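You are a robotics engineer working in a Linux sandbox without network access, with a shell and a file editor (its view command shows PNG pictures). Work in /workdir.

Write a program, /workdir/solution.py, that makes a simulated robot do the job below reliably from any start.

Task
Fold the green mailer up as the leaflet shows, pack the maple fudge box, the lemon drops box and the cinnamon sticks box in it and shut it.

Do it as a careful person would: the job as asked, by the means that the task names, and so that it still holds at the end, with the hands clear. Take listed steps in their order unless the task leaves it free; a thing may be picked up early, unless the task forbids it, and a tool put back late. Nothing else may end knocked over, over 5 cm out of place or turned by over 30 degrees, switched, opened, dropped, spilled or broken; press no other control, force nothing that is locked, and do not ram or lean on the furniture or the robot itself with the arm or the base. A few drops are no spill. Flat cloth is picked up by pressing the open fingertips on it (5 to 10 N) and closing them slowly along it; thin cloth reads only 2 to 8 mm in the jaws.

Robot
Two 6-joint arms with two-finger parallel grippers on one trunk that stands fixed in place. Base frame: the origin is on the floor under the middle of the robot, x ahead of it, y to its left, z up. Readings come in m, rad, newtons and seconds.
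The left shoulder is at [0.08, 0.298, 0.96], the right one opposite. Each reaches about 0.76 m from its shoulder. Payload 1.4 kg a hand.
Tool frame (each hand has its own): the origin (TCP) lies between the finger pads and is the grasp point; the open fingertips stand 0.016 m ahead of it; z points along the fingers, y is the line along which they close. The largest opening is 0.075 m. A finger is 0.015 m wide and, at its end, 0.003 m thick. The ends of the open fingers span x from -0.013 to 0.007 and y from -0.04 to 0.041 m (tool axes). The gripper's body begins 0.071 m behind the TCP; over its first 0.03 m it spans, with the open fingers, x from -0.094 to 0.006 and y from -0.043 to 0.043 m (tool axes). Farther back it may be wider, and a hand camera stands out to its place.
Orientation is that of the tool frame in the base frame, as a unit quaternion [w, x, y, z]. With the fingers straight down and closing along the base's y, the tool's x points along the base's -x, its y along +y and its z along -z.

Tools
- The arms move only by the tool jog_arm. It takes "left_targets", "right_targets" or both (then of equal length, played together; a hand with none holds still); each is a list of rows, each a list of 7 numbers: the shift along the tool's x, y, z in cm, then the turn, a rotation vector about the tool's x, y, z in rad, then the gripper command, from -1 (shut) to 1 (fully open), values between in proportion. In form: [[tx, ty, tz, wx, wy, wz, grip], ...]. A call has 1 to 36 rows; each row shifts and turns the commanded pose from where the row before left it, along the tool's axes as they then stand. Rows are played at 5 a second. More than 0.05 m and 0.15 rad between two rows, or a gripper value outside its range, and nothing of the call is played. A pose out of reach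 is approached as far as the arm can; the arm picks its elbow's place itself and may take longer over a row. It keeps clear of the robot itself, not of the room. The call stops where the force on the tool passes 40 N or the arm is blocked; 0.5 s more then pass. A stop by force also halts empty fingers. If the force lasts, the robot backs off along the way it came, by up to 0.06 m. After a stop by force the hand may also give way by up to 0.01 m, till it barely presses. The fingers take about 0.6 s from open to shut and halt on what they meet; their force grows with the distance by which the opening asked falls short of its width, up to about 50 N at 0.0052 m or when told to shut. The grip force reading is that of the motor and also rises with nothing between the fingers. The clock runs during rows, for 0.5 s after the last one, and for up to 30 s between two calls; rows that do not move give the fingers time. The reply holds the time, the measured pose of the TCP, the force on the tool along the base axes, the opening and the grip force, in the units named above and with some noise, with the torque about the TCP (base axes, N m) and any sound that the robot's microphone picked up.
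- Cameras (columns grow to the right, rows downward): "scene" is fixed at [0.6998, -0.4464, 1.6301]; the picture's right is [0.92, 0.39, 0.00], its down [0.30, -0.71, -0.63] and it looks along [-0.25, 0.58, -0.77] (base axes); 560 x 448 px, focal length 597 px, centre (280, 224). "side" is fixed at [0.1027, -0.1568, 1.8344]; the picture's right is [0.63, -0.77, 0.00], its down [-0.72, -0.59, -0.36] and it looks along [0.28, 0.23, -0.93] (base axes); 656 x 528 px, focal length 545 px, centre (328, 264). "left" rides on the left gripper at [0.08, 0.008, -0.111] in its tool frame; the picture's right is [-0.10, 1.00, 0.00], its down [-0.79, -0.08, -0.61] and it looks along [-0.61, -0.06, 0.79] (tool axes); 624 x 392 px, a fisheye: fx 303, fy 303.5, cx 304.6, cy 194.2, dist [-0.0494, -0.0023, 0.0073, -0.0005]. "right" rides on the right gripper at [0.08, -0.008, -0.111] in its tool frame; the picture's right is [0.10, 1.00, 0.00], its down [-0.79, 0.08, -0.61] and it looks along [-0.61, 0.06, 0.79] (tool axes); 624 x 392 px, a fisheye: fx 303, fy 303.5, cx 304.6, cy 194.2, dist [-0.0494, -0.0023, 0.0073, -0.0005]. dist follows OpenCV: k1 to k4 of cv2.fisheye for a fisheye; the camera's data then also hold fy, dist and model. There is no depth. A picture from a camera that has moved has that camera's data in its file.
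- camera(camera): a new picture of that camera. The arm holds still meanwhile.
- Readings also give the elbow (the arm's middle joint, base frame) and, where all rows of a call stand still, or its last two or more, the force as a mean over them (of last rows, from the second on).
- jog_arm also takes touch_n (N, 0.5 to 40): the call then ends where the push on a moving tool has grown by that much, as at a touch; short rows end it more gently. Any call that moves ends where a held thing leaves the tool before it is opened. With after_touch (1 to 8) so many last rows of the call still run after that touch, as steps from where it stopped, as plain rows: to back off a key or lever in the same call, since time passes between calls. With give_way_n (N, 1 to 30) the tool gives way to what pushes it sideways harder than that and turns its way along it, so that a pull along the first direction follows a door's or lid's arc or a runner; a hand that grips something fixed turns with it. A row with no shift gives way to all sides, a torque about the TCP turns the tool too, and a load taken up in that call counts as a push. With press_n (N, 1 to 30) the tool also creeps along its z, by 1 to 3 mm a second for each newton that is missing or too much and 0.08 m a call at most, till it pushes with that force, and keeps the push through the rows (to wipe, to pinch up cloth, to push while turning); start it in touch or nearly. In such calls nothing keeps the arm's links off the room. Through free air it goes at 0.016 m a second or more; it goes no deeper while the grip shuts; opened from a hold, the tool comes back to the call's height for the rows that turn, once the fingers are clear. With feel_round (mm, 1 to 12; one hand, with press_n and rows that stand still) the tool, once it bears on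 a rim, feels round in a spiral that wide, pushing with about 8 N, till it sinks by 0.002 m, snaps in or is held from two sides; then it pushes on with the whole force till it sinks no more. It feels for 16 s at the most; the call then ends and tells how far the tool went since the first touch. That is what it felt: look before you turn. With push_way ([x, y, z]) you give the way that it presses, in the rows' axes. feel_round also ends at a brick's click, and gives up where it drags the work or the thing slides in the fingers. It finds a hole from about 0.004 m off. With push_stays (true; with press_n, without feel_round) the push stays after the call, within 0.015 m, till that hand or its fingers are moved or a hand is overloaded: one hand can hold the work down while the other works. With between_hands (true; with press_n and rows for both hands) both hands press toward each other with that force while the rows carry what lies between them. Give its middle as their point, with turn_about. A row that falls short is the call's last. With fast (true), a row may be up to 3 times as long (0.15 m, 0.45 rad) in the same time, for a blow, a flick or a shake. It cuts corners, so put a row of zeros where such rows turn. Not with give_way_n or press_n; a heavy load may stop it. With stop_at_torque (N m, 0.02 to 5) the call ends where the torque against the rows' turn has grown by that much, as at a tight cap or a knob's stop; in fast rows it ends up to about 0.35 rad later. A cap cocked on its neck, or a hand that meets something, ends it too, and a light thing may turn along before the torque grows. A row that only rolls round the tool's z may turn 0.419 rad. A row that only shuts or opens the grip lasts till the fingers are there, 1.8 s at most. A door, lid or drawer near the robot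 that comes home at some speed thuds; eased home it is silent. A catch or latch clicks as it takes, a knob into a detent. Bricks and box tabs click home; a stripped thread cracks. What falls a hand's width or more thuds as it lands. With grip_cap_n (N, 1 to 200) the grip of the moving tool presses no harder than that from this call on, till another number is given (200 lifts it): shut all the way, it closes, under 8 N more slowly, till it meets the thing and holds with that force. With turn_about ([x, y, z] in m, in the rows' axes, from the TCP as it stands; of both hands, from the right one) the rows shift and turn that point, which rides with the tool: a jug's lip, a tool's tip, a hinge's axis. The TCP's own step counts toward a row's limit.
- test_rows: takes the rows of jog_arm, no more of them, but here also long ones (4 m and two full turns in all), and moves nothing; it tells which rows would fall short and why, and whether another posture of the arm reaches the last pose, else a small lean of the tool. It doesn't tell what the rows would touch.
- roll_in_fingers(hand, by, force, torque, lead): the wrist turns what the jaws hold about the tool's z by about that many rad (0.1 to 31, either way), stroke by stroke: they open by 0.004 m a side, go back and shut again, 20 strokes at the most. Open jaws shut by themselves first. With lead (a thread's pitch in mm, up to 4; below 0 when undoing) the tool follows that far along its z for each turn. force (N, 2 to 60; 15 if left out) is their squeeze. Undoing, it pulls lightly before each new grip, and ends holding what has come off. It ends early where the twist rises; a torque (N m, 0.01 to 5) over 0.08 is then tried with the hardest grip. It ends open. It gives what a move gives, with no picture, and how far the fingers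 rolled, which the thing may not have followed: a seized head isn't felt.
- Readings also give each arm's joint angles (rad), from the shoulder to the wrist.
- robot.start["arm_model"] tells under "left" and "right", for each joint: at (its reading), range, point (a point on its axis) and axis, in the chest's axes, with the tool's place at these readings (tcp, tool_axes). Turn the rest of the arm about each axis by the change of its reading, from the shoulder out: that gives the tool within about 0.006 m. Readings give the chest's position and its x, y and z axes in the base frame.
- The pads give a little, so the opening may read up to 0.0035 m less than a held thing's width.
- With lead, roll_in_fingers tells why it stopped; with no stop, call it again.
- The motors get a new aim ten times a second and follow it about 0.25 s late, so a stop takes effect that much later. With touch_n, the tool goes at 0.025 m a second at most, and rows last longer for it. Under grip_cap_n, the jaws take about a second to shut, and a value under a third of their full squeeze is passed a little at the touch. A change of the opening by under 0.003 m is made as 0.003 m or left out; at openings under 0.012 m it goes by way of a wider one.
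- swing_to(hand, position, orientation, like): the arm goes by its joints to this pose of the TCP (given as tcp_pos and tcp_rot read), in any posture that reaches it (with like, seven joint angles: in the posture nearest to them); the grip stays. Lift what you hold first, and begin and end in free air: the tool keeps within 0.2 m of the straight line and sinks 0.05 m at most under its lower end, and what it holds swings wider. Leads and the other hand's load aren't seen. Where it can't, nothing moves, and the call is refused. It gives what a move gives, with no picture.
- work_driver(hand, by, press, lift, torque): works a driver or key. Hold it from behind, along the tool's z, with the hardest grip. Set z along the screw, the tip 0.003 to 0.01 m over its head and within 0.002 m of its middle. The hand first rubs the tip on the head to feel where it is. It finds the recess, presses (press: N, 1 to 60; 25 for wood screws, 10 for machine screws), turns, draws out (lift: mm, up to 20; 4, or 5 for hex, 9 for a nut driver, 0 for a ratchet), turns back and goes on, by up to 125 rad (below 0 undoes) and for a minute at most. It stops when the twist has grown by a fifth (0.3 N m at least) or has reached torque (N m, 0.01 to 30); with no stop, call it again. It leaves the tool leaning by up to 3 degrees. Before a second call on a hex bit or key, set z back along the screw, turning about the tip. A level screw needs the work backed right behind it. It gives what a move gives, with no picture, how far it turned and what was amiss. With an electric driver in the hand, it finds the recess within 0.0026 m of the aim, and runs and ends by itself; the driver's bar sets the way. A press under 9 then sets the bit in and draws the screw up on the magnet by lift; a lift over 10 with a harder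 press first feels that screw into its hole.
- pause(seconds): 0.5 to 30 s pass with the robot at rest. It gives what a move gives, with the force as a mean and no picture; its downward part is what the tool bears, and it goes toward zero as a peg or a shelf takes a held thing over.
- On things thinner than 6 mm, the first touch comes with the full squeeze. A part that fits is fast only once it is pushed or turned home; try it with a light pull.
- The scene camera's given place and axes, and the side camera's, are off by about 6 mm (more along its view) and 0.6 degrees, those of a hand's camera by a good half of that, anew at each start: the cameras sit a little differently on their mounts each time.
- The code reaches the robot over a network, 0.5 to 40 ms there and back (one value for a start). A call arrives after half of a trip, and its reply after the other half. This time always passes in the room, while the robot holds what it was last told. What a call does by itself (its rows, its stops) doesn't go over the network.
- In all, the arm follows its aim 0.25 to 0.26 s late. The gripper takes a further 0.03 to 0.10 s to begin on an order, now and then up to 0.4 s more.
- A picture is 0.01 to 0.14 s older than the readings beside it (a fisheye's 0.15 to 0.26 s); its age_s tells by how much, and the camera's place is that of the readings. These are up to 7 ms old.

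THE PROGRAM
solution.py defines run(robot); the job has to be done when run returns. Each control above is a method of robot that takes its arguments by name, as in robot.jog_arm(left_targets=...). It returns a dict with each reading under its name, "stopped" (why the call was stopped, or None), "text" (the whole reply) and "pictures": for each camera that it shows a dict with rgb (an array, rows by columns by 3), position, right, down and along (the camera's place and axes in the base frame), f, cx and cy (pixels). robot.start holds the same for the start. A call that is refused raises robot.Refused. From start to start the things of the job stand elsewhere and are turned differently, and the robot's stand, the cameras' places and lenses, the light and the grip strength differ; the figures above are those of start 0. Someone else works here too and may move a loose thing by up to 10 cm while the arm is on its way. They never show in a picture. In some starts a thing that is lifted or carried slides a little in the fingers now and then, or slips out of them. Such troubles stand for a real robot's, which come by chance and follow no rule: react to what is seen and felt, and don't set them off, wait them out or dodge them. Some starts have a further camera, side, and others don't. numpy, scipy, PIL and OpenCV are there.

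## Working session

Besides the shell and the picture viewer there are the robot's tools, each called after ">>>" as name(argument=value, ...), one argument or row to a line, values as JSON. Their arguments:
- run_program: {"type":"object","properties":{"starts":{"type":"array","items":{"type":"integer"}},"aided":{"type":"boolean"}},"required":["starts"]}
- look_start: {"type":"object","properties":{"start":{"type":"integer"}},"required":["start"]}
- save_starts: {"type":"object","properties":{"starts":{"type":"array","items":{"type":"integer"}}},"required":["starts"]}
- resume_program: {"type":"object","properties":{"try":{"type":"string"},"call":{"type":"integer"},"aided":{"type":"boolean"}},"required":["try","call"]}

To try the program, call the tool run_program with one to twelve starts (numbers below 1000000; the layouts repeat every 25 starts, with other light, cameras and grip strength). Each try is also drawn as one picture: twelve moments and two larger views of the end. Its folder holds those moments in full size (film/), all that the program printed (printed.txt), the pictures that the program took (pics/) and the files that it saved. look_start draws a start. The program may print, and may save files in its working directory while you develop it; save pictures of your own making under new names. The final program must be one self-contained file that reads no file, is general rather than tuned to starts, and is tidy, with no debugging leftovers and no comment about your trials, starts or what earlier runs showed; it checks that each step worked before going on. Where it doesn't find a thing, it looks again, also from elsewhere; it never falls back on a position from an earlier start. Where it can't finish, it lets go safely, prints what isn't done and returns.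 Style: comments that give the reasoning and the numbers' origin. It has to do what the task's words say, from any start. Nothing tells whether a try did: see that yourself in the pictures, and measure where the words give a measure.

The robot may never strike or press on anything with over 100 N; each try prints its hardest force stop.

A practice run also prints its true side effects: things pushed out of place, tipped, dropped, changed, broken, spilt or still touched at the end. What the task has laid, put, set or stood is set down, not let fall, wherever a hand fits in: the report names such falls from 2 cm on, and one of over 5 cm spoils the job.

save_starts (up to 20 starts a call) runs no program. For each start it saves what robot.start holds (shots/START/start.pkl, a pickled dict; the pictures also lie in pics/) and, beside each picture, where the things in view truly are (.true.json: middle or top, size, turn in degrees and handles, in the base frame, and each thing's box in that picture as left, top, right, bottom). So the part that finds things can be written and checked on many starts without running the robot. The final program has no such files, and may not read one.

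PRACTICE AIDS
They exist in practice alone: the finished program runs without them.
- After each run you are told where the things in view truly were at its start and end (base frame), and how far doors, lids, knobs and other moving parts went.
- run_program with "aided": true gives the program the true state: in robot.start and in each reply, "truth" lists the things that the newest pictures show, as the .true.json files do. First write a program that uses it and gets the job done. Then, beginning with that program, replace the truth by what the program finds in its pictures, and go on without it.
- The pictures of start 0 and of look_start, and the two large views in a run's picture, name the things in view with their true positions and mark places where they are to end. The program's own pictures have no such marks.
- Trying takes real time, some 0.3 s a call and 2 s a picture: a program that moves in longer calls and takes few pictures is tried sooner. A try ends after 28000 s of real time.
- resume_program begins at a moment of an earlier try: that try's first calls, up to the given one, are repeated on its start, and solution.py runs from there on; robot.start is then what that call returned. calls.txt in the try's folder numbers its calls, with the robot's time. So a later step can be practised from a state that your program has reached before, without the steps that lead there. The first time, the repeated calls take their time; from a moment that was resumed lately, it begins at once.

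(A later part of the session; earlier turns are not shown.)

```bash
cd /workdir && sh nn.sh 79:102 A7 zz 120 | cut -c1-260; grep -n "def whole" -A45 src/dbg.py
```

```text
CKPT A7 call 505 clock 790.1 wall 768
--- back nudge left 12
   look 509 left 1  [2 0 -1] [-11 8 0] innerR:6>0
  521 nudged: off [0 1 1] F [2 -3 0]  moved [5 12 0]
   526 see0 542/588 ['back 92'] [-10 8 0] innerR:6>0 | lid=-30 wingL=1
CKPT A8 call 526 clock 816.2 wall 792
--- front nudge left 10
   look 529 left 1  [0 1 2] [-10 8 1] innerR:6>0
  535 nudged: off [1 -5 0] F [0 -1 -1] Ft [0 -4 0]  moved [6 12 -1]
   540 see0 630/679 ['front 92'] [-10 8 1] innerR:6>0 | 
CKPT A9 call 540 clock 833.1 wall 809
relocate [(['left'], 0.314, 0.26, -79, False)]
   look 545 left 1  [0 2 0] [-10 7 1] 
  551 hold: off [1 0 0] w 2.4 F [0 1 3] outerR=0 topR~-1 innerR~12 moved [4 12 0]
  552 slid: off [1 1 0] w 2.4 F [3 3 -2] front=91 back=90 moved [-112 -12 24]
   559 see0 633/667 [] [-12 7 1]  | 
   look 563 right 1  [-2 0 0] [-12 6 1] 
  568 hold: off [3 -3 -4] w 69.7 F [0 1 26] topR=-4 innerR=4 moved [10 10 -1]
--- outer L roll_strip left 7
   look 571 left 1  [-4 2 -1] [-11 7 1] innerR:4>0
table 0.0023
  622 shut: off [-1 3 3] w 8.3 F [1 1 -3] Ft [-5 -2 0] topL=57 innerL=122 moved [9 10 -1]
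  624 light True g 45.5: off [-1 2 4] w 8.3 F [1 0 0] Ft [-5 -2 0]  moved [9 10 -1]
  632 down27 clicks 0 g 12.8: off [-2 0 -25] w 10.0 F [-2 -1 17] Ft [-4 -1 -11] topL=61 innerL=119 innerR=3 moved [9 10 -1]
  635 rock: off [2 3 6] w 9.9 F [-4 -2 7] topL=58 innerL=121 outerR=5 TILT5 moved [9 10 -1]
  636 shut: off [0 4 4] w 8.5 F [3 6 -4] outerR=-3 topR=0 innerR=6 TILT3 moved [9 10 -1]
  638 light False g 15.5: off [1 4 5] w 8.8 F [-2 3 0]  TILT3 moved [9 10 -1]
  646 down27 clicks 0 g 20.5: off [-2 0 -18] w 9.7 F [-4 -2 25] Ft [0 1 -16] topL=61 innerL=119 outerR=0 topR=-3 innerR=3 moved [9 10 -1]
  649 rock: off [1 2 5] w 10.9 F [-5 -4 8] topL=58 innerL=122 outerR=4 TILT4 moved [9 10 -1]
  650 shut: off [0 4 5] w 8.3 F [3 3 -4] outerR=-4 topR=1 innerR=7 TILT3 moved [10 9 -1]
  652 light True g 45.9: off [1 4 6] w 8.3 F [-2 2 0]  TILT3 moved [10 9 -1]
  660 down27 clicks 0 g 13.0: off [-2 -1 -21] w 9.9 F [-4 -1 17] Ft [1 1 -10] topL=61 innerL=118 outerR=0 topR=-3 innerR=3 moved [9 9 0]
  663 rock: off [0 1 6] w 11.1 F [-8 -3 8] topL=58 innerL=122 outerR=4 TILT4 moved [9 9 0]
  664 shut: off [1 3 5] w 8.3 F [2 2 -4] outerR=-5 topR=2 innerR=7 TILT3 moved [10 8 0]
  666 light False g 12.9: off [1 3 6] w 8.8 F [-1 2 0]  TILT3 moved [10 8 0]
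  674 down27 clicks 0 g 15.3: off [-2 -1 -18] w 9.4 F [-4 -4 19] Ft [0 6 -11] topL=61 innerL=119 outerR=0 topR=-3 innerR=2 moved [9 9 0]
  677 rock: off [-1 1 7] w 12.6 F [-4 -3 8] topL=58 innerL=121 outerR=3 TILT3 moved [9 9 0]
  678 shut: off [0 4 5] w 8.5 F [3 3 -5] outerR=-5 topR=2 innerR=6 TILT3 moved [10 8 0]
  680 light True g 46.2: off [1 3 6] w 8.3 F [-2 1 0]  TILT3 moved [10 8 0]
  688 down27 clicks 0 g 13.6: off [-1 -1 -22] w 10.0 F [-6 -2 18] Ft [3 6 -12] topL=61 innerL=119 outerR=0 topR=-3 innerR=2 moved [9 9 0]
  691 rock: off [0 1 8] w 11.9 F [-5 -3 8] topL=58 innerL=121 outerR=4 TILT4 moved [9 9 0]
  692 shut: off [0 3 5] w 8.5 F [3 3 -4] outerR=-5 topR=2 innerR=6 TILT4 moved [10 8 0]
  694 light False g 11.3: off [1 3 7] w 8.8 F [-1 1 0]  TILT3 moved [10 8 0]
  702 down27 clicks 0 g 16.9: off [-2 -1 -19] w 9.9 F [-5 -2 22] Ft [1 4 -15] topL=61 innerL=119 outerR=0 topR=-3 innerR=2 moved [9 9 0]
While folding the outer L: the inner wall has not gone home.
   710 see0 452/517 ['outer L 53'] [-13 7 1] innerL:74>63 | lid~-33 feL=87 beL=84 outerL=52 topL=35 innerL=74
--- outer L roll_strip left 8
   look 713 left 1  [0 0 -1] [-13 7 1] innerL:74>63
  735 shut: off [1 3 1] w 8.5 F [-1 1 -1] Ft [-2 5 -3] topL=58 innerL=122 moved [9 11 -1]
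  737 light True g 17.6: off [1 3 1] w 8.7 F [-1 0 0] Ft [-2 5 -3]  moved [9 11 -1]
  745 down27 clicks 0 g 22.2: off [-1 0 -27] w 9.5 F [-4 -4 29] Ft [-1 8 -27] topL=61 innerL=118 moved [9 11 -1]
  748 rock: off [1 2 5] w 11.1 F [-5 -3 7] topL=58 innerL=122 outerR=4 TILT3 moved [9 11 -1]
  749 shut: off [1 4 4] w 8.3 F [2 6 -2] outerR=-2 topR=1 innerR=4 TILT3 moved [9 11 -1]
  751 light False g 17.6: off [1 3 4] w 8.7 F [-2 5 0]  TILT2 moved [9 11 -1]
  759 down27 clicks 0 g 23.7: off [-1 -1 -25] w 9.7 F [-3 -3 30] Ft [0 9 -26] topL=61 innerL=118 outerR=0 topR=-3 moved [9 11 -1]
  762 rock: off [1 1 6] w 11.6 F [-4 -3 7] topL=58 innerL=122 outerR=3 innerR=2 TILT3 moved [9 11 -1]
  763 shut: off [1 4 4] w 8.3 F [4 5 -2] outerR=-2 topR=1 innerR=5 TILT3 moved [9 11 -1]
  765 light True g 38.1: off [2 4 5] w 8.3 F [-1 3 0]  TILT2 moved [9 11 -1]
  773 down27 clicks 0 g 12.0: off [0 0 -25] w 9.9 F [-3 -2 17] Ft [2 5 -15] topL=61 innerL=119 outerR=0 topR=-3 innerR=3 moved [9 10 -1]
  776 rock: off [0 1 5] w 12.8 F [-4 -2 5] topL=58 innerL=122 outerR=2 TILT2 moved [9 10 -1]
  777 shut: off [1 4 4] w 8.5 F [2 3 -4] outerR=-3 topR=1 innerR=5 TILT3 moved [9 10 -1]
  779 light False g 8.6: off [2 3 5] w 9.2 F [-1 1 0]  TILT3 moved [9 10 -1]
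  787 down27 clicks 0 g 36.4: off [-1 -3 -17] w 8.8 F [-4 -6 39] Ft [2 12 -32] topL=61 innerL=119 outerR=0 topR=-3 innerR=3 moved [9 10 -1]
  790 rock: off [-1 1 6] w 13.6 F [-4 -2 7] topL=58 innerL=122 moved [9 10 -1]
  791 shut: off [1 4 4] w 8.3 F [3 2 -4] outerR=-2 topR=0 TILT3 moved [9 10 -1]
  793 light True g 18.5: off [2 3 5] w 8.7 F [-2 0 0] innerR=5 TILT3 moved [9 10 -1]
  801 down27 clicks 0 g 24.5: off [-1 -2 -23] w 9.7 F [-3 -3 31] Ft [0 10 -28] topL=61 innerL=119 outerR=0 topR=-3 innerR=3 moved [9 10 -1]
  804 rock: off [0 1 7] w 12.2 F [-4 -3 7] topL=58 innerL=121 outerR=3 TILT3 moved [9 10 -1]
  805 shut: off [1 3 3] w 8.5 F [3 2 -5] outerR=-3 topR=1 innerR=6 TILT3 moved [10 10 -1]
  807 light False g 8.4: off [2 3 5] w 9.2 F [-1 0 0]  TILT3 moved [10 10 -1]
  815 down27 clicks 0 g 36.8: off [-1 -3 -19] w 8.8 F [-5 -4 30] Ft [1 11 -23] topL=61 innerL=118 outerR=0 topR=-3 innerR=3 moved [9 10 -1]
While folding the outer L: the inner wall has not gone home.
   823 see0 463/511 ['outer L 51'] [-12 7 0] innerL:74>62 | lid~-39 feL=87 beL=84 outerL=52 topL=35 innerL=74
--- outer L roll_strip left 8
   look 826 left 1  [-2 2 -1] [-11 7 1] innerL:74>61
  849 shut: off [0 2 0] w 8.5 F [1 1 -1] Ft [-3 6 -4] topL=58 innerL=121 moved [9 10 -1]
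  851 light True g 8.2: off [1 2 0] w 9.0 F [0 4 0] Ft [-3 6 -4]  moved [9 10 -1]
  859 down27 clicks 0 g 12.8: off [-1 0 -27] w 9.9 F [-1 -2 17] Ft [-3 9 -16] topL=61 innerL=119 moved [9 10 -1]
  862 rock: off [2 1 5] w 10.9 F [-5 -2 7] topL=58 innerL=122 outerR=4 TILT4 moved [9 10 -1]
  863 shut: off [1 3 5] w 8.3 F [3 6 -3] outerR=-3 topR=1 innerR=6 TILT3 moved [9 10 -1]
  865 light False g 18.4: off [2 2 5] w 8.7 F [-1 2 0]  TILT3 moved [9 10 -1]
  873 down27 clicks 0 g 23.5: off [-1 -2 -23] w 9.5 F [-4 -3 31] Ft [0 12 -27] topL=61 innerL=118 outerR=0 topR=-4 innerR=3 moved [9 10 0]
  876 rock: off [2 1 7] w 10.4 F [-4 -4 7] topL=58 innerL=122 outerR=4 TILT4 moved [9 10 -1]
  877 shut: off [1 3 5] w 8.3 F [2 4 -3] outerR=-4 topR=1 innerR=6 TILT3 moved [10 9 -1]
  879 light True g 46.2: off [2 3 6] w 8.3 F [-2 2 0]  TILT3 moved [10 9 -1]
  887 down27 clicks 0 g 13.0: off [-1 -1 -26] w 9.9 F [-4 -1 17] Ft [2 12 -16] topL=61 innerL=119 outerR=0 topR=-4 innerR=3 moved [9 9 0]
  890 rock: off [1 0 6] w 11.1 F [-5 -3 7] topL=58 innerL=122 outerR=4 TILT4 moved [9 9 0]
  891 shut: off [1 2 5] w 8.5 F [3 3 -5] outerR=-6 topR=1 innerR=8 TILT3 moved [10 8 0]
  893 light False g 20.1: off [2 2 6] w 8.7 F [-2 4 -1]  TILT3 moved [10 8 0]
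  901 down27 clicks 0 g 21.7: off [-1 -2 -19] w 9.2 F [-2 -6 26] Ft [0 17 -19] topL=61 innerL=119 outerR=0 topR=-3 innerR=3 moved [9 9 0]
  904 rock: off [0 0 7] w 12.8 F [-5 -3 7] topL=58 innerL=122 outerR=2 TILT2 moved [9 9 0]
  905 shut: off [1 2 4] w 8.5 F [2 2 -5] outerR=-4 topR=0 innerR=6 TILT3 moved [9 9 0]
  907 light True g 46.6: off [2 1 6] w 8.2 F [-2 2 0]  TILT3 moved [10 8 0]
  915 down27 clicks 0 g 13.3: off [-1 -1 -26] w 9.9 F [-3 -2 19] Ft [2 13 -18] topL=61 innerL=119 outerR=0 topR=-3 innerR=3 moved [9 8 0]
  918 rock: off [1 0 7] w 11.2 F [-6 -4 8] topL=58 innerL=122 outerR=4 TILT4 moved [9 9 0]
  919 shut: off [1 2 5] w 8.5 F [2 2 -4] outerR=-6 topR=1 innerR=8 TILT3 moved [10 8 0]
  921 light False g 32.9: off [2 2 6] w 8.7 F [-1 2 -1] topL=60 innerL=120 TILT3 moved [10 8 0]
  929 down27 clicks 0 g 34.2: off [-1 -2 -20] w 8.8 F [-5 -4 24] Ft [2 17 -20] topL=62 innerL=118 outerR=0 topR=-4 innerR=3 moved [9 9 0]
While folding the outer L: the inner wall has not gone home.
   937 see0 468/523 ['outer L 51'] [-12 7 0] innerL:74>62 | feL=88 beL=84 outerL=52 topL=35 innerL=74
--- outer L roll_strip left 6
   look 940 left 1  [0 1 -1] [-13 7 1] innerL:74>61
  963 shut: off [0 2 1] w 8.5 F [1 -1 -1] Ft [-2 13 -6] topL=59 innerL=121 outerR=0 moved [10 11 -1]
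  965 light True g 17.3: off [1 2 1] w 8.8 F [1 -1 0] Ft [-2 13 -6]  moved [10 11 -1]
  973 down27 clicks 0 g 20.8: off [-2 -3 -25] w 9.5 F [-1 -1 31] Ft [-2 13 -30] topL=61 innerL=118 topR=-4 moved [10 11 -1]
  976 rock: off [3 0 6] w 10.0 F [-4 -2 4] topL=58 innerL=122 outerR=4 TILT4 moved [10 11 -1]
  977 shut: off [2 1 6] w 8.5 F [3 6 -3] outerR=-4 topR=0 innerR=7 TILT3 moved [10 11 -1]
  979 light False g 16.3: off [2 0 5] w 8.7 F [-1 5 -1]  TILT2 moved [10 11 -1]
  987 down27 clicks 0 g 20.6: off [0 -3 -19] w 9.5 F [-1 -1 28] Ft [1 15 -26] topL=61 innerL=118 outerR=0 topR=-4 innerR=4 moved [10 11 -1]
  990 rock: off [2 0 7] w 11.1 F [-5 -3 6] topL=58 innerL=122 outerR=3 TILT3 moved [10 11 -1]
  991 shut: off [2 2 6] w 8.3 F [2 5 -3] outerR=-4 topR=-0 innerR=7 TILT2 moved [10 11 -1]
  993 light True g 17.9: off [2 2 7] w 8.7 F [-1 2 1]  TILT2 moved [10 11 -1]
  1001 down27 clicks 0 g 22.7: off [0 -5 -22] w 9.5 F [-3 0 31] Ft [1 11 -29] topL=61 innerL=118 outerR=0 topR=-4 innerR=4 moved [10 11 -1]
  1004 rock: off [1 1 7] w 11.7 F [-4 -1 7] topL=58 innerL=122 outerR=3 TILT3 moved [10 11 -1]
  1005 shut: off [2 3 5] w 8.3 F [3 4 -3] outerR=-5 topR=0 innerR=7 TILT3 moved [10 11 -1]
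  1007 light False g 15.4: off [2 3 6] w 8.7 F [-2 2 0]  TILT2 moved [10 11 -1]
  1015 down27 clicks 0 g 20.2: off [0 -2 -19] w 9.5 F [-3 -1 28] Ft [1 12 -25] topL=61 innerL=119 outerR=0 topR=-4 innerR=4 moved [10 11 -1]
  1018 rock: off [1 1 8] w 12.2 F [-5 -4 6] topL=58 innerL=122 outerR=2 TILT2 moved [10 11 -1]
  1019 shut: off [2 2 6] w 8.5 F [2 4 -4] outerR=-4 topR=0 innerR=7 TILT3 moved [10 11 -1]
  1021 light True g 46.3: off [2 2 7] w 8.3 F [-1 2 0]  TILT2 moved [10 11 -1]
122:def whole(w,until=None):
123-    T=[('survey',w.survey),('calib',w.calibrate)]
124-    for s,folds in (('F',FRONT),('A',WALLS),('B',RIGHT_SIDE),('C',None),('D',LID)):
125-        if folds:
126-            T+=[(s,lambda f=folds:w.make_room_for(f))]+[(f'{s}{k}',lambda f=f,l=folds[k+1:]:w.make(f,l)) for k,f in enumerate(folds)]+[(s+'r',w.release)]
127-        else: T+=[(s,w.prepare_packing)]+[(f'C{k}',lambda k=k:w.pack(w.boxes[k],k)) for k in range(3)]
128-    T+=[('end',lambda:[[w.park(h) for h in HANDS],w.wait(3),w.inspect('left',{'lid':w.mailer.angle('lid')}),w.make(LID[-1],[]),print('The END')])]
129-    at=restore(w)['at'] if CK and w.robot.start['clock']>0 else 'survey'
130-    for name,f in T[[n for n,_ in T].index(at):]:
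131-        ckpt(w,name,at=name)
132-        if name==until: break
133-        f()
134-def saveS(S):
135-    return dict(hand=S.hand,R=S.R,tip=S.tip,shift=S.shift,place=S.place,score=S.score,steps=[{**vars(s),'mailer':s.mailer.state,'against':None} for s in S.steps])
136-def loadS(d):
137-    S=Stroke.__new__(Stroke); S.press=18; S.__dict__.update(d); S.steps=[Step(**{**s,'mailer':Mailer(s['mailer'])}) for s in d['steps']]; return S
138-VERBOSE=False
139-def need(ok):
140-    if not ok: raise Failed('need')
141-def shim(w):
142-    if w.room.edges: w.room.set_edges(w.room.edges)
143-    if 'board' in w.room.blocks:
144-        for b in w.boxes:
145-            if b.place is not None and not b.packed: w.put(b,b.place)
```

```bash
cd /workdir && cat src/m_hands.py
```

```text
# --------------------------------------------------------------- handiwork
TABS = 2    # on each inner wall


class Hands(Watcher):
    """How each kind of stroke is played."""

    def grab(self, stroke, force=None):
        """Takes hold of the mailer: by a wall, or by pressing flat card on the table."""
        *before, down = stroke.steps
        self.take(stroke)
        if down.shut:
            self.settle(stroke, before[0].but(point=0.75 * before[0].point + 0.25 * down.point), 0.003)
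            self.follow(stroke, before[1:], 0.015)
            self.settle(stroke, before[1])
            self.follow(stroke, [down.but(force=0 * Z)], least=6, grip_cap_n=30)
            most = min(6, most_press(stroke.hand, stroke.joints(down)))
        else:
            self.follow(stroke, [down.but(force=0 * Z, point=down.point + 0.012 * Z)])
            self.settle(stroke, down.but(force=0 * Z, point=down.point + 0.012 * Z), 0.003)
            self.follow(stroke, [down.but(force=0 * Z, point=down.point - 0.002 * Z)])
            q = stroke.joints(down)
            most = min(24, 1.4 * most_press(stroke.hand, q), 2.6 / wrist_lever(stroke.hand, q))    # over 2.6 N m, the wrist counts as blocked
            self.eyes.flatten(down.point)
        self.holder = stroke
        for share in (1, 0.7):
            stroke.shift = -self.miss(stroke, down)
            if self.follow(stroke, [down.but(force=-share * (most if force is None else force) * Z)], least=4):
                break
        self.note('hold', stroke, down)
        if self.arms[stroke.hand].width > WALL + 0.004 if down.shut else abs(self.miss(stroke, down)[2]) > 0.01:
            self.release()
            raise Failed('the hand has not got hold of the mailer')

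    def release(self):
        if self.holder:
            stroke, self.holder = self.holder, None
            *before, down = stroke.steps
            if down.shut:
                self.leave_wall(stroke, down)
            else:
                self.follow(stroke, [down.but(force=0 * Z), *before], least=2)
                self.eyes.unflatten()

    def leave_wall(self, stroke, at):
        arm = self.arms[stroke.hand]
        arm.trim, stroke.shift = np.zeros(6), -self.miss(stroke, at)
        self.follow(stroke, [at.but(force=0 * Z, against=None)], least=2)
        p, R = arm.wanted
        self.move(stroke.hand, p, R, 0.032, least=4)
        self.move(stroke.hand, p + (TABLE + 0.125 - p[2]) * Z, step=0.02)

    def drag(self, grips, places):
        """Takes hands that hold something, each by a step of its stroke, along the places that it is to pass."""
        def go(places):
            paths = {stroke.hand: [] for stroke in grips}
            for stroke, step in grips.items():
                at, heading = to_room(stroke.place, step.point) - self.miss(stroke, step), 0 * Z
                for stroke.place in places:
                    ahead = (to_room(stroke.place, step.point) - at) * [1, 1, 0]
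                    at, heading = at + ahead, ahead / max(np.linalg.norm(ahead), 0.004) if ahead.any() else heading
                    # unless the table's friction is made up for, it tips the soft wrist, and the fingers dig in
                    friction = -TABLE_FRICTION * step.force[2] * heading @ axes_of(stroke.place)
                    paths[stroke.hand] += self.path(stroke, [step.but(force=step.force + friction)], 1)[-1:]
            return self.play(paths)
        went = go([*places, places[-1]])
        for _ in range(5):    # the joints' friction holds the arms back, too
            misses = {stroke: self.miss(stroke, step) * [1, 1, 0] for stroke, step in grips.items()}
            for stroke, step in grips.items():    #D
                self.note('slid', stroke, step)    #D
            if not went or max(map(np.linalg.norm, misses.values())) < 0.004:
                break
            for stroke, miss in misses.items():
                stroke.shift = np.clip(stroke.shift + 0.6 * miss, -0.025, 0.025)
            went = go([places[-1]] * 2)

    def slide(self, strokes, places, tilted):
        """Moves the mailer over the table, by a wall or under the pressing fingertips of one hand or both."""
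        grips = {}
        for hand in set(HANDS) - {stroke.hand for stroke in strokes}:
            self.park(hand)
        try:
            for stroke in strokes:
                down = stroke.steps[-1]
                self.grab(stroke, 0 if down.shut else DRAG_PRESS)
                grips[stroke] = down.but(force=0 * Z, point=down.point + 0.002 * Z) if down.shut else down.but(force=-DRAG_PRESS * Z)
            (self.carry if tilted else self.drag)(grips, places)
            self.eyes.moved_to(places[-1] - np.mean([self.miss(*pair) for pair in grips.items()], 0) * [1, 1, 0])
        finally:
            for stroke in grips:
                self.holder, stroke.shift = stroke, -self.miss(stroke, stroke.steps[-1])
                self.release()

    def carry(self, grips, places):
        """Drags the blank by its front wall with its right side up, and sets it down again."""
        (stroke, low), = grips.items()
        stroke.shift = np.zeros(3)
        high = low.but(point=low.point + TILT * (low.point[0] + 0.27) * Z, swing=turn(-TILT * Y) @ low.swing)
        self.settle(stroke, high, 0.003)
        self.note('lifted', stroke, high)
        self.drag({stroke: high}, places)
        self.track(stroke, [low, low], 0.008)
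        self.note('lowered', stroke, low)

    def pinch_edge(self, stroke):
        """Sets one fingertip on the crease and shuts the other on the panel's edge."""
        wide = self.rolled(stroke, 0, FULL_OPEN, 0)
        hover = wide.but(point=wide.point + 0.008 * Z)
        self.take(stroke)
        self.settle(stroke, hover)
        self.aim(stroke)
        self.settle(stroke, hover)
        for _ in range(4):    # friction leads the tip astray on its way down, but alike each time
            self.follow(stroke, [hover, wide.but(point=wide.point - 0.003 * Z)], 0.003)
            self.note('touch', stroke, wide)
            astray = self.miss(stroke, wide) * [1, 1, 0]
            if np.linalg.norm(astray) < 0.002:
                break
            stroke.shift = stroke.shift + 0.7 * astray
        stroke.shift = -self.miss(stroke, wide)
        pushes = ((0, PINCH_PRESS, -0.9), (8, PINCH_PRESS, 0.1), (18, 14, 0.1), (28, 10, 0.1), (PINCH_ROLL, 10, 0.1))
        while stroke.press > 10 and not self.allowed(stroke, [self.rolled(stroke, a, 0.07, *push) for a, *push in pushes]):
            stroke.press -= 2
        print('press', stroke.press)    #D
        # a torque sets the outer tip on the table for certain, which tells what level is; a smaller one keeps it there
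        self.follow(stroke, [self.rolled(stroke, 0, FULL_OPEN, PINCH_PRESS, -0.9)] * 2, least=2)
        hinge, axes = unit(turn_of(stroke.steps[2].swing)), axes_of(stroke.place)
        felt = turn_of(axes.T @ self.arms[stroke.hand].pose()[1] @ stroke.R.T) @ hinge
        print('felt', round(felt / DEG, 1))    #D
        stroke.R = turn(np.clip(felt, -0.07, 0.07) * hinge) @ stroke.R
        stroke.shift = -self.miss(stroke, wide)
        pressed = self.rolled(stroke, 0, FULL_OPEN, PINCH_PRESS, -0.3)
        self.follow(stroke, [pressed], least=2)
        self.follow(stroke, [pressed.but(shut=True)], least=7, grip_cap_n=9)

    def rolled(self, stroke, angle, opening, force, torque=0.0, shut=False):
        """The pinch step with the hand rolled about the crease."""
        hinge = unit(turn_of(stroke.steps[2].swing))
        return stroke.steps[1].but(opening=opening, swing=turn(angle * DEG * hinge), force=-min(force, stroke.press) * Z, torque=torque * hinge, shut=shut)

    def roll(self, stroke, press, squeeze, least):
        """Rolls the pinched panel up, slowly at first, and holds it there while its crease sets."""
        arm = self.arms[stroke.hand]
        self.note('shut', stroke, self.rolled(stroke, 0, arm.width, 0))
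        stroke.shift = -self.miss(stroke, self.rolled(stroke, 0, arm.width, 0))
        arc = [self.rolled(stroke, a, arm.width, np.interp(a, [8, 28], [press, 10]), 0.1, True)
               for a in np.arange(2, PINCH_ROLL + 1, 2)]
        for part, cap in ((arc[:4], 9), (arc[4:8], squeeze), (arc[8:16], squeeze), (arc[16:], squeeze), (arc[-1:] * 20, squeeze)):
            self.follow(stroke, part, grip_cap_n=cap)
            self.note('rolled', stroke, part[-1])
            if arm.width < least:
                stroke.shift = -self.miss(stroke, part[-1])
                opened = part[-1].but(force=0 * Z, torque=0 * Z, shut=False, opening=0.04)
                self.follow(stroke, [opened, opened.but(point=opened.point + 0.04 * Z)], 0.015, 3, grip_cap_n=200)
                raise Failed('the edge has slipped out of the pinch')

    def pinch(self, stroke, squeeze=9):
        self.pinch_edge(stroke)
        self.roll(stroke, PINCH_PRESS, squeeze, 0.045)
        self.follow(stroke, [self.rolled(stroke, PINCH_ROLL, FULL_OPEN, 0)], least=3, grip_cap_n=200)
        self.follow(stroke, stroke.steps[-1:])

    def pinch_ear(self, stroke):
        self.pinch(stroke, 18)    # the ear has to lift its wall, and the back one the whole lid

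    def raise_front(self, stroke):
        """Pinches and rolls until the wall stands so steep that the shutting jaws slide it up and take it by its faces; then folds it over."""
        arm, (*_, over, away) = self.arms[stroke.hand], stroke.steps
        self.pinch_edge(stroke)
        for _ in range(4):
            self.roll(stroke, 14, 9, CARD / 2)
            width = arm.width
            slope = np.arccos(min(1, width / 0.069)) / DEG    # of the panel in the jaws
            back, wide = kept(slope + PINCH_ROLL) - slope, min(FULL_OPEN, width + 0.008)
            self.follow(stroke, [self.rolled(stroke, a, width, 10, shut=True) for a in np.linspace(PINCH_ROLL, back, 6)])
            self.follow(stroke, [self.rolled(stroke, back, wide, 10), self.rolled(stroke, 0, wide, 10, 0.1)], least=3)
            goal = arm.width
            while 0 < goal and arm.width < goal + 0.004:
                goal = max(0.0, arm.width - 0.012)
                self.follow(stroke, [self.rolled(stroke, 0, o, 12, 0.1) for o in (arm.width / 2 + goal / 2, goal, goal)])
            if arm.width < CARD / 2:
                break
            if arm.width < 0.008:
                upright, *arc = (self.rolled(stroke, a, CARD, 8, shut=True).but(point=over.point) for a in np.linspace(0, OVER_ROLL, 5))
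                self.note('faces', stroke, upright)
                stroke.shift = -self.miss(stroke, upright)
                self.follow(stroke, arc, least=2)
                self.wait(4)
                self.note('over', stroke, over)
                self.follow(stroke, [*arc[-2::-1], upright])
                break
        self.follow(stroke, [away.but(back=0, opening=max(away.opening, min(FULL_OPEN, arm.width + 0.01)))], least=4, grip_cap_n=200)
        self.follow(stroke, [away.but(opening=arm.opening)], 0.02)

    def bear(self, stroke, arc, most):
        """Follows an arc under load and holds its end for as long as a crease takes to set."""
        arm = self.arms[stroke.hand]
        free = arm.trim
        self.advance(stroke, arc, most)
        for k in range(8):
            self.track(stroke, arc[-1:], most=most)
            self.wait(0.5)
            if k >= 3 and np.linalg.norm(self.miss(stroke, arc[-1])) < 0.004:
                break
        self.note(f'peak{k}', stroke, arc[-1])
        self.wait(2)
        arm.trim = free

    def push(self, stroke, most=1.5):
        _, start, *arc, ease, rest, end, away = stroke.steps
        self.take(stroke)
        self.settle(stroke, start, 0.003)
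        self.bear(stroke, arc, most)
        self.follow(stroke, [ease, rest, end])
        self.follow(stroke, [away], 0.02)

    def swing(self, stroke, most=1.0):
        _, start, grip, *arc, ease, rest, opened, away = stroke.steps
        self.take(stroke)
        self.settle(stroke, start, 0.003)
        self.follow(stroke, [grip], least=5, grip_cap_n=200)
        self.note('grip', stroke, grip)
        self.bear(stroke, arc, most)
        self.follow(stroke, [ease, rest])
        self.follow(stroke, [opened, away], least=4)

    def push_over(self, stroke):
        self.push(stroke, 2.5)    # near flat, a wall takes about 0.9 N m

    def swing_over(self, stroke):
        self.swing(stroke, 2.5)

    def nudge(self, stroke):
        _, start, *arc, end, away = stroke.steps
        self.take(stroke)
        self.settle(stroke, start, 0.003)
        self.advance(stroke, arc + arc[-1:] * 2)    # each repeat makes up for more of the joints' friction
        self.note('nudged', stroke, arc[-1])
        self.follow(stroke, [end, away], 0.012)

    def roll_strip(self, stroke):
        """Rolls a side strip up over the ears and presses it home."""
        _, down, start, *arc, _ = stroke.steps
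        arm = self.arms[stroke.hand]
        self.take(stroke)
        self.follow(stroke, [start])
        if down.force.any():    # the gap under the strip is narrow, so the height is taken from the table itself
            self.follow(stroke, [down], least=4)
            stroke.shift = (finger_points(*arm.pose(), arm.width)[:, 2].min() - TABLE) * Z
            print('table', stroke.shift[2].round(4))    #D
        self.settle(stroke, start)
        held = self.arms[self.holder.hand].pose()[0]
        for part, seconds in ((arc[:3], 0.5), (arc[3:7], 3), (arc[7:10], 0.5), (arc[10:], 0.5)):
            stroke.shift[:2] = (self.arms[self.holder.hand].pose()[0] - held)[:2]    # the holding arm gives way, and the mailer with it
            self.advance(stroke, part, grip_cap_n=40)
            self.wait(seconds)
        shut, latched = arc[-1].but(shut=True), 0
        for k in range(9):
            self.follow(stroke, [shut], least=6, grip_cap_n=40)
            self.note('shut', stroke, shut)
            if arm.width < WALL - 0.002:    # no ear is between the two walls
                break
            if arm.width < WALL + 0.002:
                self.latch(stroke, shut, latched % 2 == 0)
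                latched += 1
            if self.clicks >= TABS or latched == 6:
                break
            self.squeeze_anew(stroke, shut, min(0.006 + 0.003 * k, 0.015))
        self.leave_wall(stroke, shut)
        if self.clicks < TABS:
            raise Failed('the inner wall has not gone home')

    def squeeze_anew(self, stroke, shut, deeper):
        """The inner wall's edge has caught on the floor. A hand that leans inward pushes it with the fingertip, low down, and lifts it as it comes upright."""
        arm, side = self.arms[stroke.hand], np.sign(shut.point[0])
        arm.trim, width = np.zeros(6), arm.width

        def at(lean, play):
            return shut.but(point=shut.point + [side * (WALL - width - play), 0, -deeper], opening=width + 2 * play, against=None,
                            shut=not play, swing=turn(side * lean * DEG * Y) @ shut.swing)
        self.follow(stroke, [at(0, 0.005), at(-7, 0.005)], least=3)
        self.follow(stroke, [at(-7, 0)], least=5, grip_cap_n=40)
        self.note('rock', stroke, at(-7, 0))

    def latch(self, stroke, shut, lightly):
        """Sliding down the wall in a light grip, the inner finger drags the two tabs into their slots; each clicks.

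        The wall grows 0.001 m thicker as they go in. Jaws that are asked for 0.008 m allow that, and then press with about 15 N."""
        grip = shut.but(shut=False, opening=0.008) if lightly else shut
        self.follow(stroke, [shut.but(shut=False, opening=WALL + 0.006)], least=3)
        self.follow(stroke, [grip], least=7, grip_cap_n=14)
        self.note(f'light {lightly} g {self.reply[stroke.hand+"_grip_force"]}', stroke, shut)
        for depth in np.arange(0.006, 0.028, 0.003):
            if self.clicks >= TABS or not self.track(stroke, [grip.but(point=grip.point - depth * Z, force=-4 * Z)], most=2):
                break
        self.note(f'down{depth*1000:.0f} clicks {self.clicks} g {self.reply[stroke.hand+"_grip_force"]}', stroke, shut)
        if self.clicks < TABS:    # takes the push off where the hand stands, lest it lift the mailer
            self.arms[stroke.hand].trim = np.zeros(6)
            self.follow(stroke, [grip.but(point=grip.point - (self.miss(stroke, grip) + stroke.shift)[2] * Z)], least=2)

    def shut(self, stroke):
        """A hand that lags by 0.02 m has a wing or the tuck caught on a wall, and backs out rather than force it."""
        _, start, *arc, away = stroke.steps
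        arm = self.arms[stroke.hand]
        self.take(stroke)
        self.settle(stroke, start, 0.003)
        free = arm.trim
        self.advance(stroke, arc[:-12], lag=0.02)
        for step in [*arc[-12:], arc[-1], arc[-1]]:    # once the tuck is folded, backing out would pull the lid open
            went = self.track(stroke, [step], 0.008)
            self.note('arc', stroke, step)
            if not went:
                break
        self.wait(4)
        self.note('pressed', stroke, arc[-1])
        arm.trim = free
        self.follow(stroke, [away])

    def draw_box(self, stroke, shifts, box):
        """Slides a box over what it lies on, under pressing fingertips."""
        above, down = stroke.steps
        light = down.but(force=0 * Z)
        self.begin(stroke)
        self.aim_at(box, stroke)
        self.settle(stroke, light.but(point=down.point + 0.012 * Z), 0.003)
        self.follow(stroke, [light.but(point=down.point - 0.002 * Z), down], least=3)
        self.drag({stroke: down}, stroke.place + shifts)
        stroke.shift = -self.miss(stroke, down)
        self.follow(stroke, [light, above], least=2)
        self.put(box, stroke.place)

    def lift_box(self, stroke, box):
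        """The open fingers feel for the top that the box lies on, since heights are known to 0.005 m only; then they take it across its width."""
        above, low = stroke.steps
        arm = self.arms[stroke.hand]
        self.begin(stroke)
        self.aim_at(box, stroke)
        outward = np.sign((stroke.place - BASE[stroke.hand])[:2] @ axes_of(stroke.place)[:2, 0])
        while stroke.joints(low)[2] < 0.7 and outward * stroke.tip @ stroke.R[0] < FAR_GRIP / 1000 - 0.003:
            stroke.tip = stroke.tip + 0.003 * outward * stroke.R[0]    # a stretched arm sags, so it takes the box nearer its near end
        print('    along', round(stroke.tip @ stroke.R[0] * 1000), 'elbow', stroke.joints(low)[2].round(2))    #D
        self.settle(stroke, low.but(point=low.point + 0.02 * Z))
        touching, trim = low.but(point=low.point - (GRIP_HEIGHT + 0.003) * Z, force=-2 * Z), arm.trim
        self.follow(stroke, [touching], 0.004)
        self.note('touch', stroke, low)
        stroke.shift = (finger_points(*arm.pose(), arm.width)[:, 2].min() - box.bottom) * Z
        print('    height', round(stroke.shift[2] * 1000))    #D
        if stroke.shift[2] > 0.7 * BOX_HEIGHT:
            self.follow(stroke, [above], 0.012)
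            raise Failed('a finger has come down on it')
        if not self.settle(stroke, low, 0.003):    # far out, the shoulder's friction leaves the height open by 0.01 m; the board does not
            arm.trim, stroke.shift, low = trim, np.zeros(3), touching
            self.follow(stroke, [low], 0.004, 2)
        self.follow(stroke, [low.but(shut=True)], least=6, grip_cap_n=20)    # holds a box by its very end without crushing it
        self.note('shut', stroke, low)
        held = abs(arm.width - box.width) < 0.006
        self.follow(stroke, [low.but(shut=held)] * (1 if held else 3) + [above.but(shut=held)], 0.012)
        self.holds(arm, box)
        arm.carried = box.points @ stroke.R + stroke.tip
        del self.room.blocks[box.name]

    def holds(self, arm, box):
        if abs(arm.width - box.width) > 0.006:    # the pads give by up to 0.0035 m
            raise Failed('it is not in the jaws')

    def unload(self, stroke, box):
        """After trouble, a box that is still in the jaws goes back to where this stroke took it."""
        arm = self.arms[stroke.hand]
        if arm.carried is None:
            return
        try:
            self.holds(arm, box)
            stroke.shift = np.zeros(3)
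            self.set_box(stroke, box)
        except Failed as trouble:
            print(f'While putting the {box.name} box back: {trouble}.')
            box.place = np.r_[arm.pose()[0][:2], box.place[2]]
            if abs(arm.width - box.width) < 0.006:
                self.lower_load(stroke.hand)
            arm.carried = None

    def set_box(self, stroke, box):
        """The jaws open only once the box is pressed lightly on what is to bear it, so it never falls."""
        arm, free = self.arms[stroke.hand], stroke.steps
        *above, low = stroke.steps = [step.but(shut=True) for step in free]
        self.begin(stroke)
        if low.mailer:    # a box that lies over 0.012 m off the middle is in the way of a wing
            score, shift = fit_held(self.aim(stroke), box, stroke)
            print('    held', round(score, 2), shift * 1000)    #D
            stroke.shift_load(0.8 * shift[0] * (score > 0.15))    # not in full, since the fit itself errs by about 0.004 m
        self.settle(stroke, above[0])
        self.holds(arm, box)
        self.track(stroke, [*above[1:], low.but(point=low.point + 0.006 * Z)], 0.01, 3)
        self.follow(stroke, [low.but(point=low.point - 0.004 * Z, force=-2 * Z)], 0.004, 3)
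        self.note('down', stroke, low)
        stroke.shift, arm.trim, arm.carried = -self.miss(stroke, low), np.zeros(6), None
        self.follow(stroke, [low], least=2)
        self.follow(stroke, [free[-1]], least=4)
        self.follow(stroke, free[-2::-1], 0.012)
        self.put(box, np.r_[to_room(stroke.place, low.point)[:2], stroke.place[2]])

    def lower_load(self, hand):
        """Sets a box that is still in the jaws down on whatever lies under it."""
        arm = self.arms[hand]
        if arm.carried is not None:
            p, R = arm.pose()
            self.move(hand, p + (TABLE - (p + arm.carried @ R.T)[:, 2].min()) * Z, R, step=0.005, touch_n=6)
            self.move(hand, opening=FULL_OPEN, least=4)
            self.move(hand, p + 0.02 * Z, R, step=0.01)
            arm.carried = None
```

```bash
cd /workdir && cat t74.py; cat lib.py | head -80; sed -n 1,60p src/dbg.py
```

```text
from lib import *
import glob,re,os
for d in sorted(glob.glob('runs/079_start*')):
    out=[]
    if not os.path.exists(d+'/notes.txt'): continue
    for ck in ('A5','A7','A9','B0','B2'):
        f=f'{d}/ck_{ck}.pkl'
        if not os.path.exists(f): out.append(' '*13); continue
        x=pickle.load(open(f,'rb')); t=x['truth']; m=Mailer(x['eyes']['state'][MAILER])
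        g=lambda n:t.get(tname(n),{}).get('now',0)
        out.append(f"{g('front'):3.0f}/{m.angle('front'):3.0f} {g('back'):3.0f}/{m.angle('back'):3.0f}")
    N=open(d+'/notes.txt').read(); tr=[]
    for s in 'LR':
        k=N.find(f'--- outer {s}')
        if k<0: continue
        e=N.find('CKPT',k); part=N[k:e if e>0 else None]; tr.append(f"{s}{len(re.findall('light ',part))}")
    print(d[5:].replace('start',''),' | '.join(out),*tr,'nudges',len(re.findall('--- back nudge',N)),len(re.findall('--- front nudge',N)))
import glob as _g
for _f in sorted(_g.glob('/workdir/src/[a-w]_*.py'))+['/workdir/src/dbg.py']: exec(compile(open(_f).read(),_f,'exec'))
from tt import truth,start
from sheet import load,sheet,rdir
def overlay(view,M,k=2):
    im=cv2.resize(view.data['rgb'],None,fx=k,fy=k,interpolation=cv2.INTER_CUBIC); e=Edges(view,M)
    o,fd=e.find(view,np.full(len(e.far),3.0))
    for u,f,g in zip(e.pixels,e.kind,fd): cv2.circle(im,(int((u[0]+.5)*k),int((u[1]+.5)*k)),2 if g else 3,[(255,0,255),(255,255,0),(0,255,255)][f] if g else (255,0,0),-1)
    return im
_JI=Job.__init__
def _ji(self,steps,options,tips,*a,**k):
    self.all=(options,np.broadcast_to(tips,(len(options),3))); _JI(self,steps,options,tips,*a,**k)
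Job.__init__=_ji
def why(job,n=3):
    O,T=job.all; S=np.array([hand_room(*s.pose(O,T),s.opening,s.mailer,s.touch) for s in job.steps]); print('best per step',(S.max(1)*1000).round(0))
    for k in np.argsort(-S.min(0))[:n]:
        print(' z',O[k][:,2].round(2),'x',O[k][:,0].round(2),(S[:,k]*1000).round(0))
        s=job.steps[S[:,k].argmin()]; p,R=s.pose(O[k],T[k]); c=p+HAND_BALLS[:,:3]@R.T; f=finger_points(p,R,s.opening)
        out={}
        for nme in PANELS:
            a=(s.mailer.gap(c,[nme])-HAND_BALLS[:,3]); b=min(s.mailer.gap(f,[nme]).min(),finger_gap((s.mailer.rims([nme])-p)@R,s.opening).min())
            if a.min()<0.008: out[nme+' ball%d'%a.argmin()]=round(a.min()*1000)
            if b<0.004: out[nme]=round(b*1000)
        print('   ',out,'table',round((f[:,2].min()-TABLE)*1000),round(((c[:,2]-HAND_BALLS[:,3]).min()-TABLE)*1000))
def reach(job,r,hand,P,n=2,rest=None):
    "per step: joint room (rad) and clearance (mm) of the best options"
    Q=np.array([inverse(hand,*to_room(P,p,R)) for p,R in job.poses]); J=joint_room(Q)
    C=np.array([r.clearance(hand,q,s.opening,rest,s.mailer,P) for q,s in zip(Q,job.steps)])
    for k in np.argsort(-C.min(0))[:n]:
        i=C[:,k].argmin(); print(hand,'z',job.options[k][:,2].round(2),'x',job.options[k][:,0].round(2),(C[:,k]*1000).round(0),'q',Q[i,k].round(2))
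print=_print

def fromck(run,name):
    d=pickle.load(open(f'{rdir(run)}/ck_{name}.pkl','rb')); w=Packer.__new__(Packer); w.arms={}
    for h,x in d['arms'].items(): a=Arm.__new__(Arm); a.__dict__.update(x); w.arms[h]=a
    w.eyes=Tracker(w.arms); w.eyes.__dict__.update(d['eyes']); w.room=Room(lambda:None); w.room.__dict__.update(d['room']); w.__dict__.update(d['w'])
    w.boxes=[]
    for x in d['boxes']: b=Box(x['name']); b.__dict__.update(x); w.boxes.append(b)
    w.holder=d['holder'] and loadS(d['holder']); w.truth=d['truth']; shim(w); return w

import pickle
np.set_printoptions(precision=3, suppress=True, linewidth=200, formatter={'float':lambda v:f'{v:.4g}' if abs(v)>1e-4 else '0'})
LOG=[]; PREV={}
class Spy:
    def __init__(s,robot): s.robot=robot; s.start=robot.start; s.Refused=robot.Refused; s.last=robot.start; s.truth={}; s.note(robot.start); s.n=0; s.keys=set()
    def note(s,r):
        for t in r.get('truth') or []: s.truth[t['name']]=t
    def __getattr__(s,k):
        f=getattr(s.robot,k)
        def g(**kw):
            r=f(**kw); s.note(r); s.n+=1
            for a in r:
                if a not in s.start and a not in s.keys and a not in('taken','left_mean force','right_mean force') and not any(x in a for x in('allow a turn','stopped in','out of reach','stops so far')): say('  KEY',s.n,a[:60],str(r[a])[:80]); s.keys.update([a] if 'mean' in a or a in('stopped','text') else [])
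            if 'left_tcp_pos' in r: s.last={a:b for a,b in r.items() if a not in('pictures','truth','text')}
            LOG.append(dict(call=k,n=s.n,kw=kw if k=='camera' else None,r=s.last,truth=dict(s.truth),fresh=[t['name'] for t in r.get('truth') or []],pic={a:b for a,b in r['pictures'][kw['camera']].items() if a!='rgb'} if k=='camera' else None,text=r.get('text','')[-300:] if k!='camera' else ''))
            return r
        return g
    def ang(s): return {k[13:]:t['now'] for k,t in s.truth.items() if 'now' in t and abs(t['now'])>0.3}
    def frame(s):
        m=s.truth['green mailer']; return np.array([*m['centre'][:2],0.75]),turn([0,0,m['yaw']*DEG])
def savelog(): pickle.dump(LOG,open('log.pkl','wb'))
def tname(n):
    s={'L':'left ','R':'right '}.get(n[-1],''); n=n[:-2] if s else n
    return 'green mailer '+s+{'front':'front wall','back':'back wall','tuck':'tuck flap','wing':'lid wing','outer':'outer wall','top':'wall top','inner':'inner wall'}.get(n,n)
def true_mailer(tr,fresh=None):
    m=tr['green mailer']; st=np.zeros(6+len(CREASES)); st[:2]=m['centre'][:2]; st[5]=m['yaw']*DEG
    for n in CREASES:
        if tname(n) in tr: st[INDEX[n]]=tr[tname(n)]['now']*DEG
    if fresh:
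        ax=turn(st[5]*Z); get=lambda n,k:np.array(tr[tname(n)][k]); has=lambda n:tname(n) in fresh
        def el(n,sg):
            a=ax.T@get(n,'axis')*(-SIDES[n[-1]]); a=a*sg; return np.arctan2(a[2],a[1]*sg)
        for wall,sg in(('back',1),('front',-1)):
            for sd in 'LR':
                if not has(wall) and has(f'{wall} ear {sd}'): st[INDEX[wall]]=el(f'{wall} ear {sd}',sg)
        if not(has('back') or has('back ear L') or has('back ear R')) and has('lid'):
            a=ax.T@(get('lid','pivot')-[*st[:2],TABLE+.0015]); st[INDEX['back']]=np.arctan2(a[2],a[1]-.0566)
        for sd in 'LR':
            if not has('lid') and has('wing '+sd): st[INDEX['lid']]=(el('wing '+sd,1)+1)%(2*np.pi)-1-st[INDEX['back']]
        for n in ('front','back','lid'):
            if not has(n): tr[tname(n)]={**tr.get(tname(n),{}),'now':round(st[INDEX[n]]/DEG,1)}
        M=Mailer(st); A=[];B=[]
        for n in CREASES:
            if tname(n) in fresh:
                P=PANELS[n]; R,t=M.frames[n]; v=t+R@(P.crease+P.axis*dot(P.middle-P.crease,P.axis))
                if n[:-2] in('outer','top','inner') or n in('front','back','lid','tuck'): A.append(v[:2]-st[:2]); B.append(np.array(tr[tname(n)]['pivot'][:2])-st[:2])
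        if A:
            A=np.array(A);B=np.array(B); st[5]+=np.sum(A[:,0]*B[:,1]-A[:,1]*B[:,0])/(np.sum(A*A)+0.004)
    return Mailer(st)
def tm(robot): return true_mailer(robot.truth,LOG[-1]['fresh'] if LOG else [t['name'] for t in robot.start.get('truth') or []])
def angs(robot):
    t=tm(robot); fr=LOG[-1]['fresh'] if LOG else []; ab=lambda n:n.replace('front ear ','fe').replace('back ear ','be').replace(' ','')
    ch=[n for n in CREASES if abs(t.angle(n)-PREV.get(n,0))>1.5]; PREV.update({n:t.angle(n) for n in ch})
    return ' '.join(f"{ab(n)}{'=' if tname(n) in fr else '~'}{t.angle(n):.0f}" for n in ch)+(f" TILT{robot.truth['green mailer']['tilt']}" if robot.truth['green mailer']['tilt']>1 else '')
def cmp(w,tag=''):
    t=tm(w.robot); m=w.mailer; fr=LOG[-1]['fresh']
    print(tag,'n',w.robot.n,'pose err',((m.state[:2]-t.state[:2])*1000).round(1),round((m.yaw-t.yaw)/DEG,1),{n:(round(t.angle(n),1),round(m.angle(n),1)) for n in CREASES if tname(n) in fr and abs(m.angle(n)-t.angle(n))>1.5})
def sync(w,pose=True):
    t=tm(w.robot)
```

```bash
cd /workdir && sh nn.sh 79:102 A4 A7 120 | cut -c1-260; grep -n "def strip_jobs" -A50 src/h_jobs.py
```

```text
CKPT A4 call 370 clock 617.5 wall 621
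--- front push_over left 5
   look 373 left 1  [0 2 2] [-12 6 1] innerR:5>0
  401 peak7: off [1 4 -3] F [0 -5 1] Ft [-2 -3 -6] front=158 feL=-63 feR=-63 moved [6 14 -1]
   408 see0 620/647 ['front 94'] [-13 6 1]  | front=94 feL=-35 feR=-35
CKPT A5 call 408 clock 658.5 wall 658
relocate [(['left'], 0.31, 0.138, -103, False)]
   look 413 left 1  [-1 1 1] [-13 6 1] 
  419 hold: off [0 0 -1] w 2.4 F [-1 -1 5] Ft [-1 -3 0] topR~-2 innerR~12 moved [5 13 -1]
  420 slid: off [-1 1 -1] w 2.4 F [-4 -4 0] Ft [-1 -3 0] back=89 moved [101 39 -8]
   427 see0 688/708 [] [-11 6 1]  | 
   look 431 right 1  [-2 1 4] [-11 6 1] 
  435 hold: off [4 -5 -3] w 69.5 F [0 2 24] topR=-4 innerR=4 moved [4 12 -1]
--- back ear L push left 2
   look 438 left 1  [-1 2 -1] [-11 6 1] innerR:4>0
  464 peak3: off [1 1 2] w 27.4 F [1 -2 -1] back=75 beL=141 outerR=-3 innerR=6 moved [4 12 -1]
   471 see0 577/611 ['back ear L 85'] [-10 7 1] innerR:6>0 | lid~-32 beL=84
CKPT A6 call 471 clock 752.3 wall 735
--- front ear L push left -1
   look 474 left 1  [-2 1 2] [-11 6 1] innerR:6>0
  498 peak3: off [1 1 -1] F [-1 2 1] Ft [2 -4 -1] front=81 moved [5 12 -1]
   505 see0 639/671 ['front ear L 86'] [-10 8 1] innerR:6>0 | feL=86
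182:def strip_jobs(m, side):
183-    """One finger raises a side strip and tips its inner wall over; the other then comes down outside the outer wall."""
184-    s, (outer, top, inner) = SIDES[side], (f'{part} {side}' for part in ('outer', 'top', 'inner'))
185-    ears = {f'{wall} ear {side}': 90 for wall in ('front', 'back')}
186-    now, touch, jobs = m.angle(inner) + m.angle(top), (outer, top, inner, *ears), []
187-    options, low = family(X, range(-30, 31, 10), [0]), np.clip(70 * np.sin(now * DEG) - 2, 5, 7)
188-    for y in (-15, 0, 15):
189-        arc = [pushing(m.bent({**ears, outer: a, top: b / 2, inner: b / 2}), inner, s * r, y, opening, touch, swing=turn(s * Y * lean * DEG))
190-               for a, b, r, opening, lean in STRIP_WAY]
191-        if now < 60:    # the fingertip goes in under the inner wall's edge, clear of the table, on which it would jam
192-            way = [Step(m.at(s * x, y, z), 0, m.bent({inner: b, top: 0}), ('table', inner), None, arc[0].swing)
193-                   for x, z, b in ((256, low, now), (234, low, max(now, 25)), (224, 17, 40), (214, 32, 55))] + arc
194-            first = [way[0].but(point=way[0].point + 0.04 * Z, mailer=m, touch=()), way[0].but(point=m.at(s * 256, y, -2), force=-3 * Z)]
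195-        else:    # a strip that has come undone is still curled: the outer finger raises it by its outer wall
196-            way = []
197-            for a, opening, lean in [(a, FULL_OPEN, 45) for a in np.linspace(max(m.angle(outer) - 15, 8), 91, 5)] + [(91, 0.062, 20), (91, 0.052, 0)]:
198-                bent, swing = m.bent({**ears, outer: a, inner: m.angle(inner) + 20 * (lean < 20)}), turn(s * Y * lean * DEG)
199-                way.append(Step(bent.on(outer, s * 152, y, -1.5) - s * opening * swing @ X, opening, bent, ('table', *touch), None, swing))
200-            way += arc[-4:]
201-            first = [way[0].but(back=0.06, mailer=m, touch=()), way[0]]
202-        steps = [*first, *way, Step(arc[-1].point + [-s * 0.01, 0, 0.065], 0.03, arc[-1].mailer)]
203-        jobs.append(Job(steps, options, finger_tips(options, -s * X), 0.00005 * from_upright(options)))
204-    return jobs
205-
206-
207-def wall_jobs(m, side):
208-    """The jaws take a finished side wall from above: the mailer's best handle."""
209-    strip = [f'{part} {side}' for part in ('outer', 'top', 'inner', 'front ear', 'back ear')]
210-    options = family(X, range(-40, 41, 10), [0])
211-    jobs = []
212-    for y in (0, -25, -40):
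213-        down = Step(m.at(SIDES[side] * 90, y, 50), WALL, m, strip, force=-6 * Z, shut=True)
214-        around = down.but(opening=0.035, force=0 * Z, shut=False)
215-        jobs.append(Job([around.but(point=down.point + 0.06 * Z, touch=()), around, down], options, 0 * Z, 0.00005 * from_upright(options)))
216-    return jobs
```

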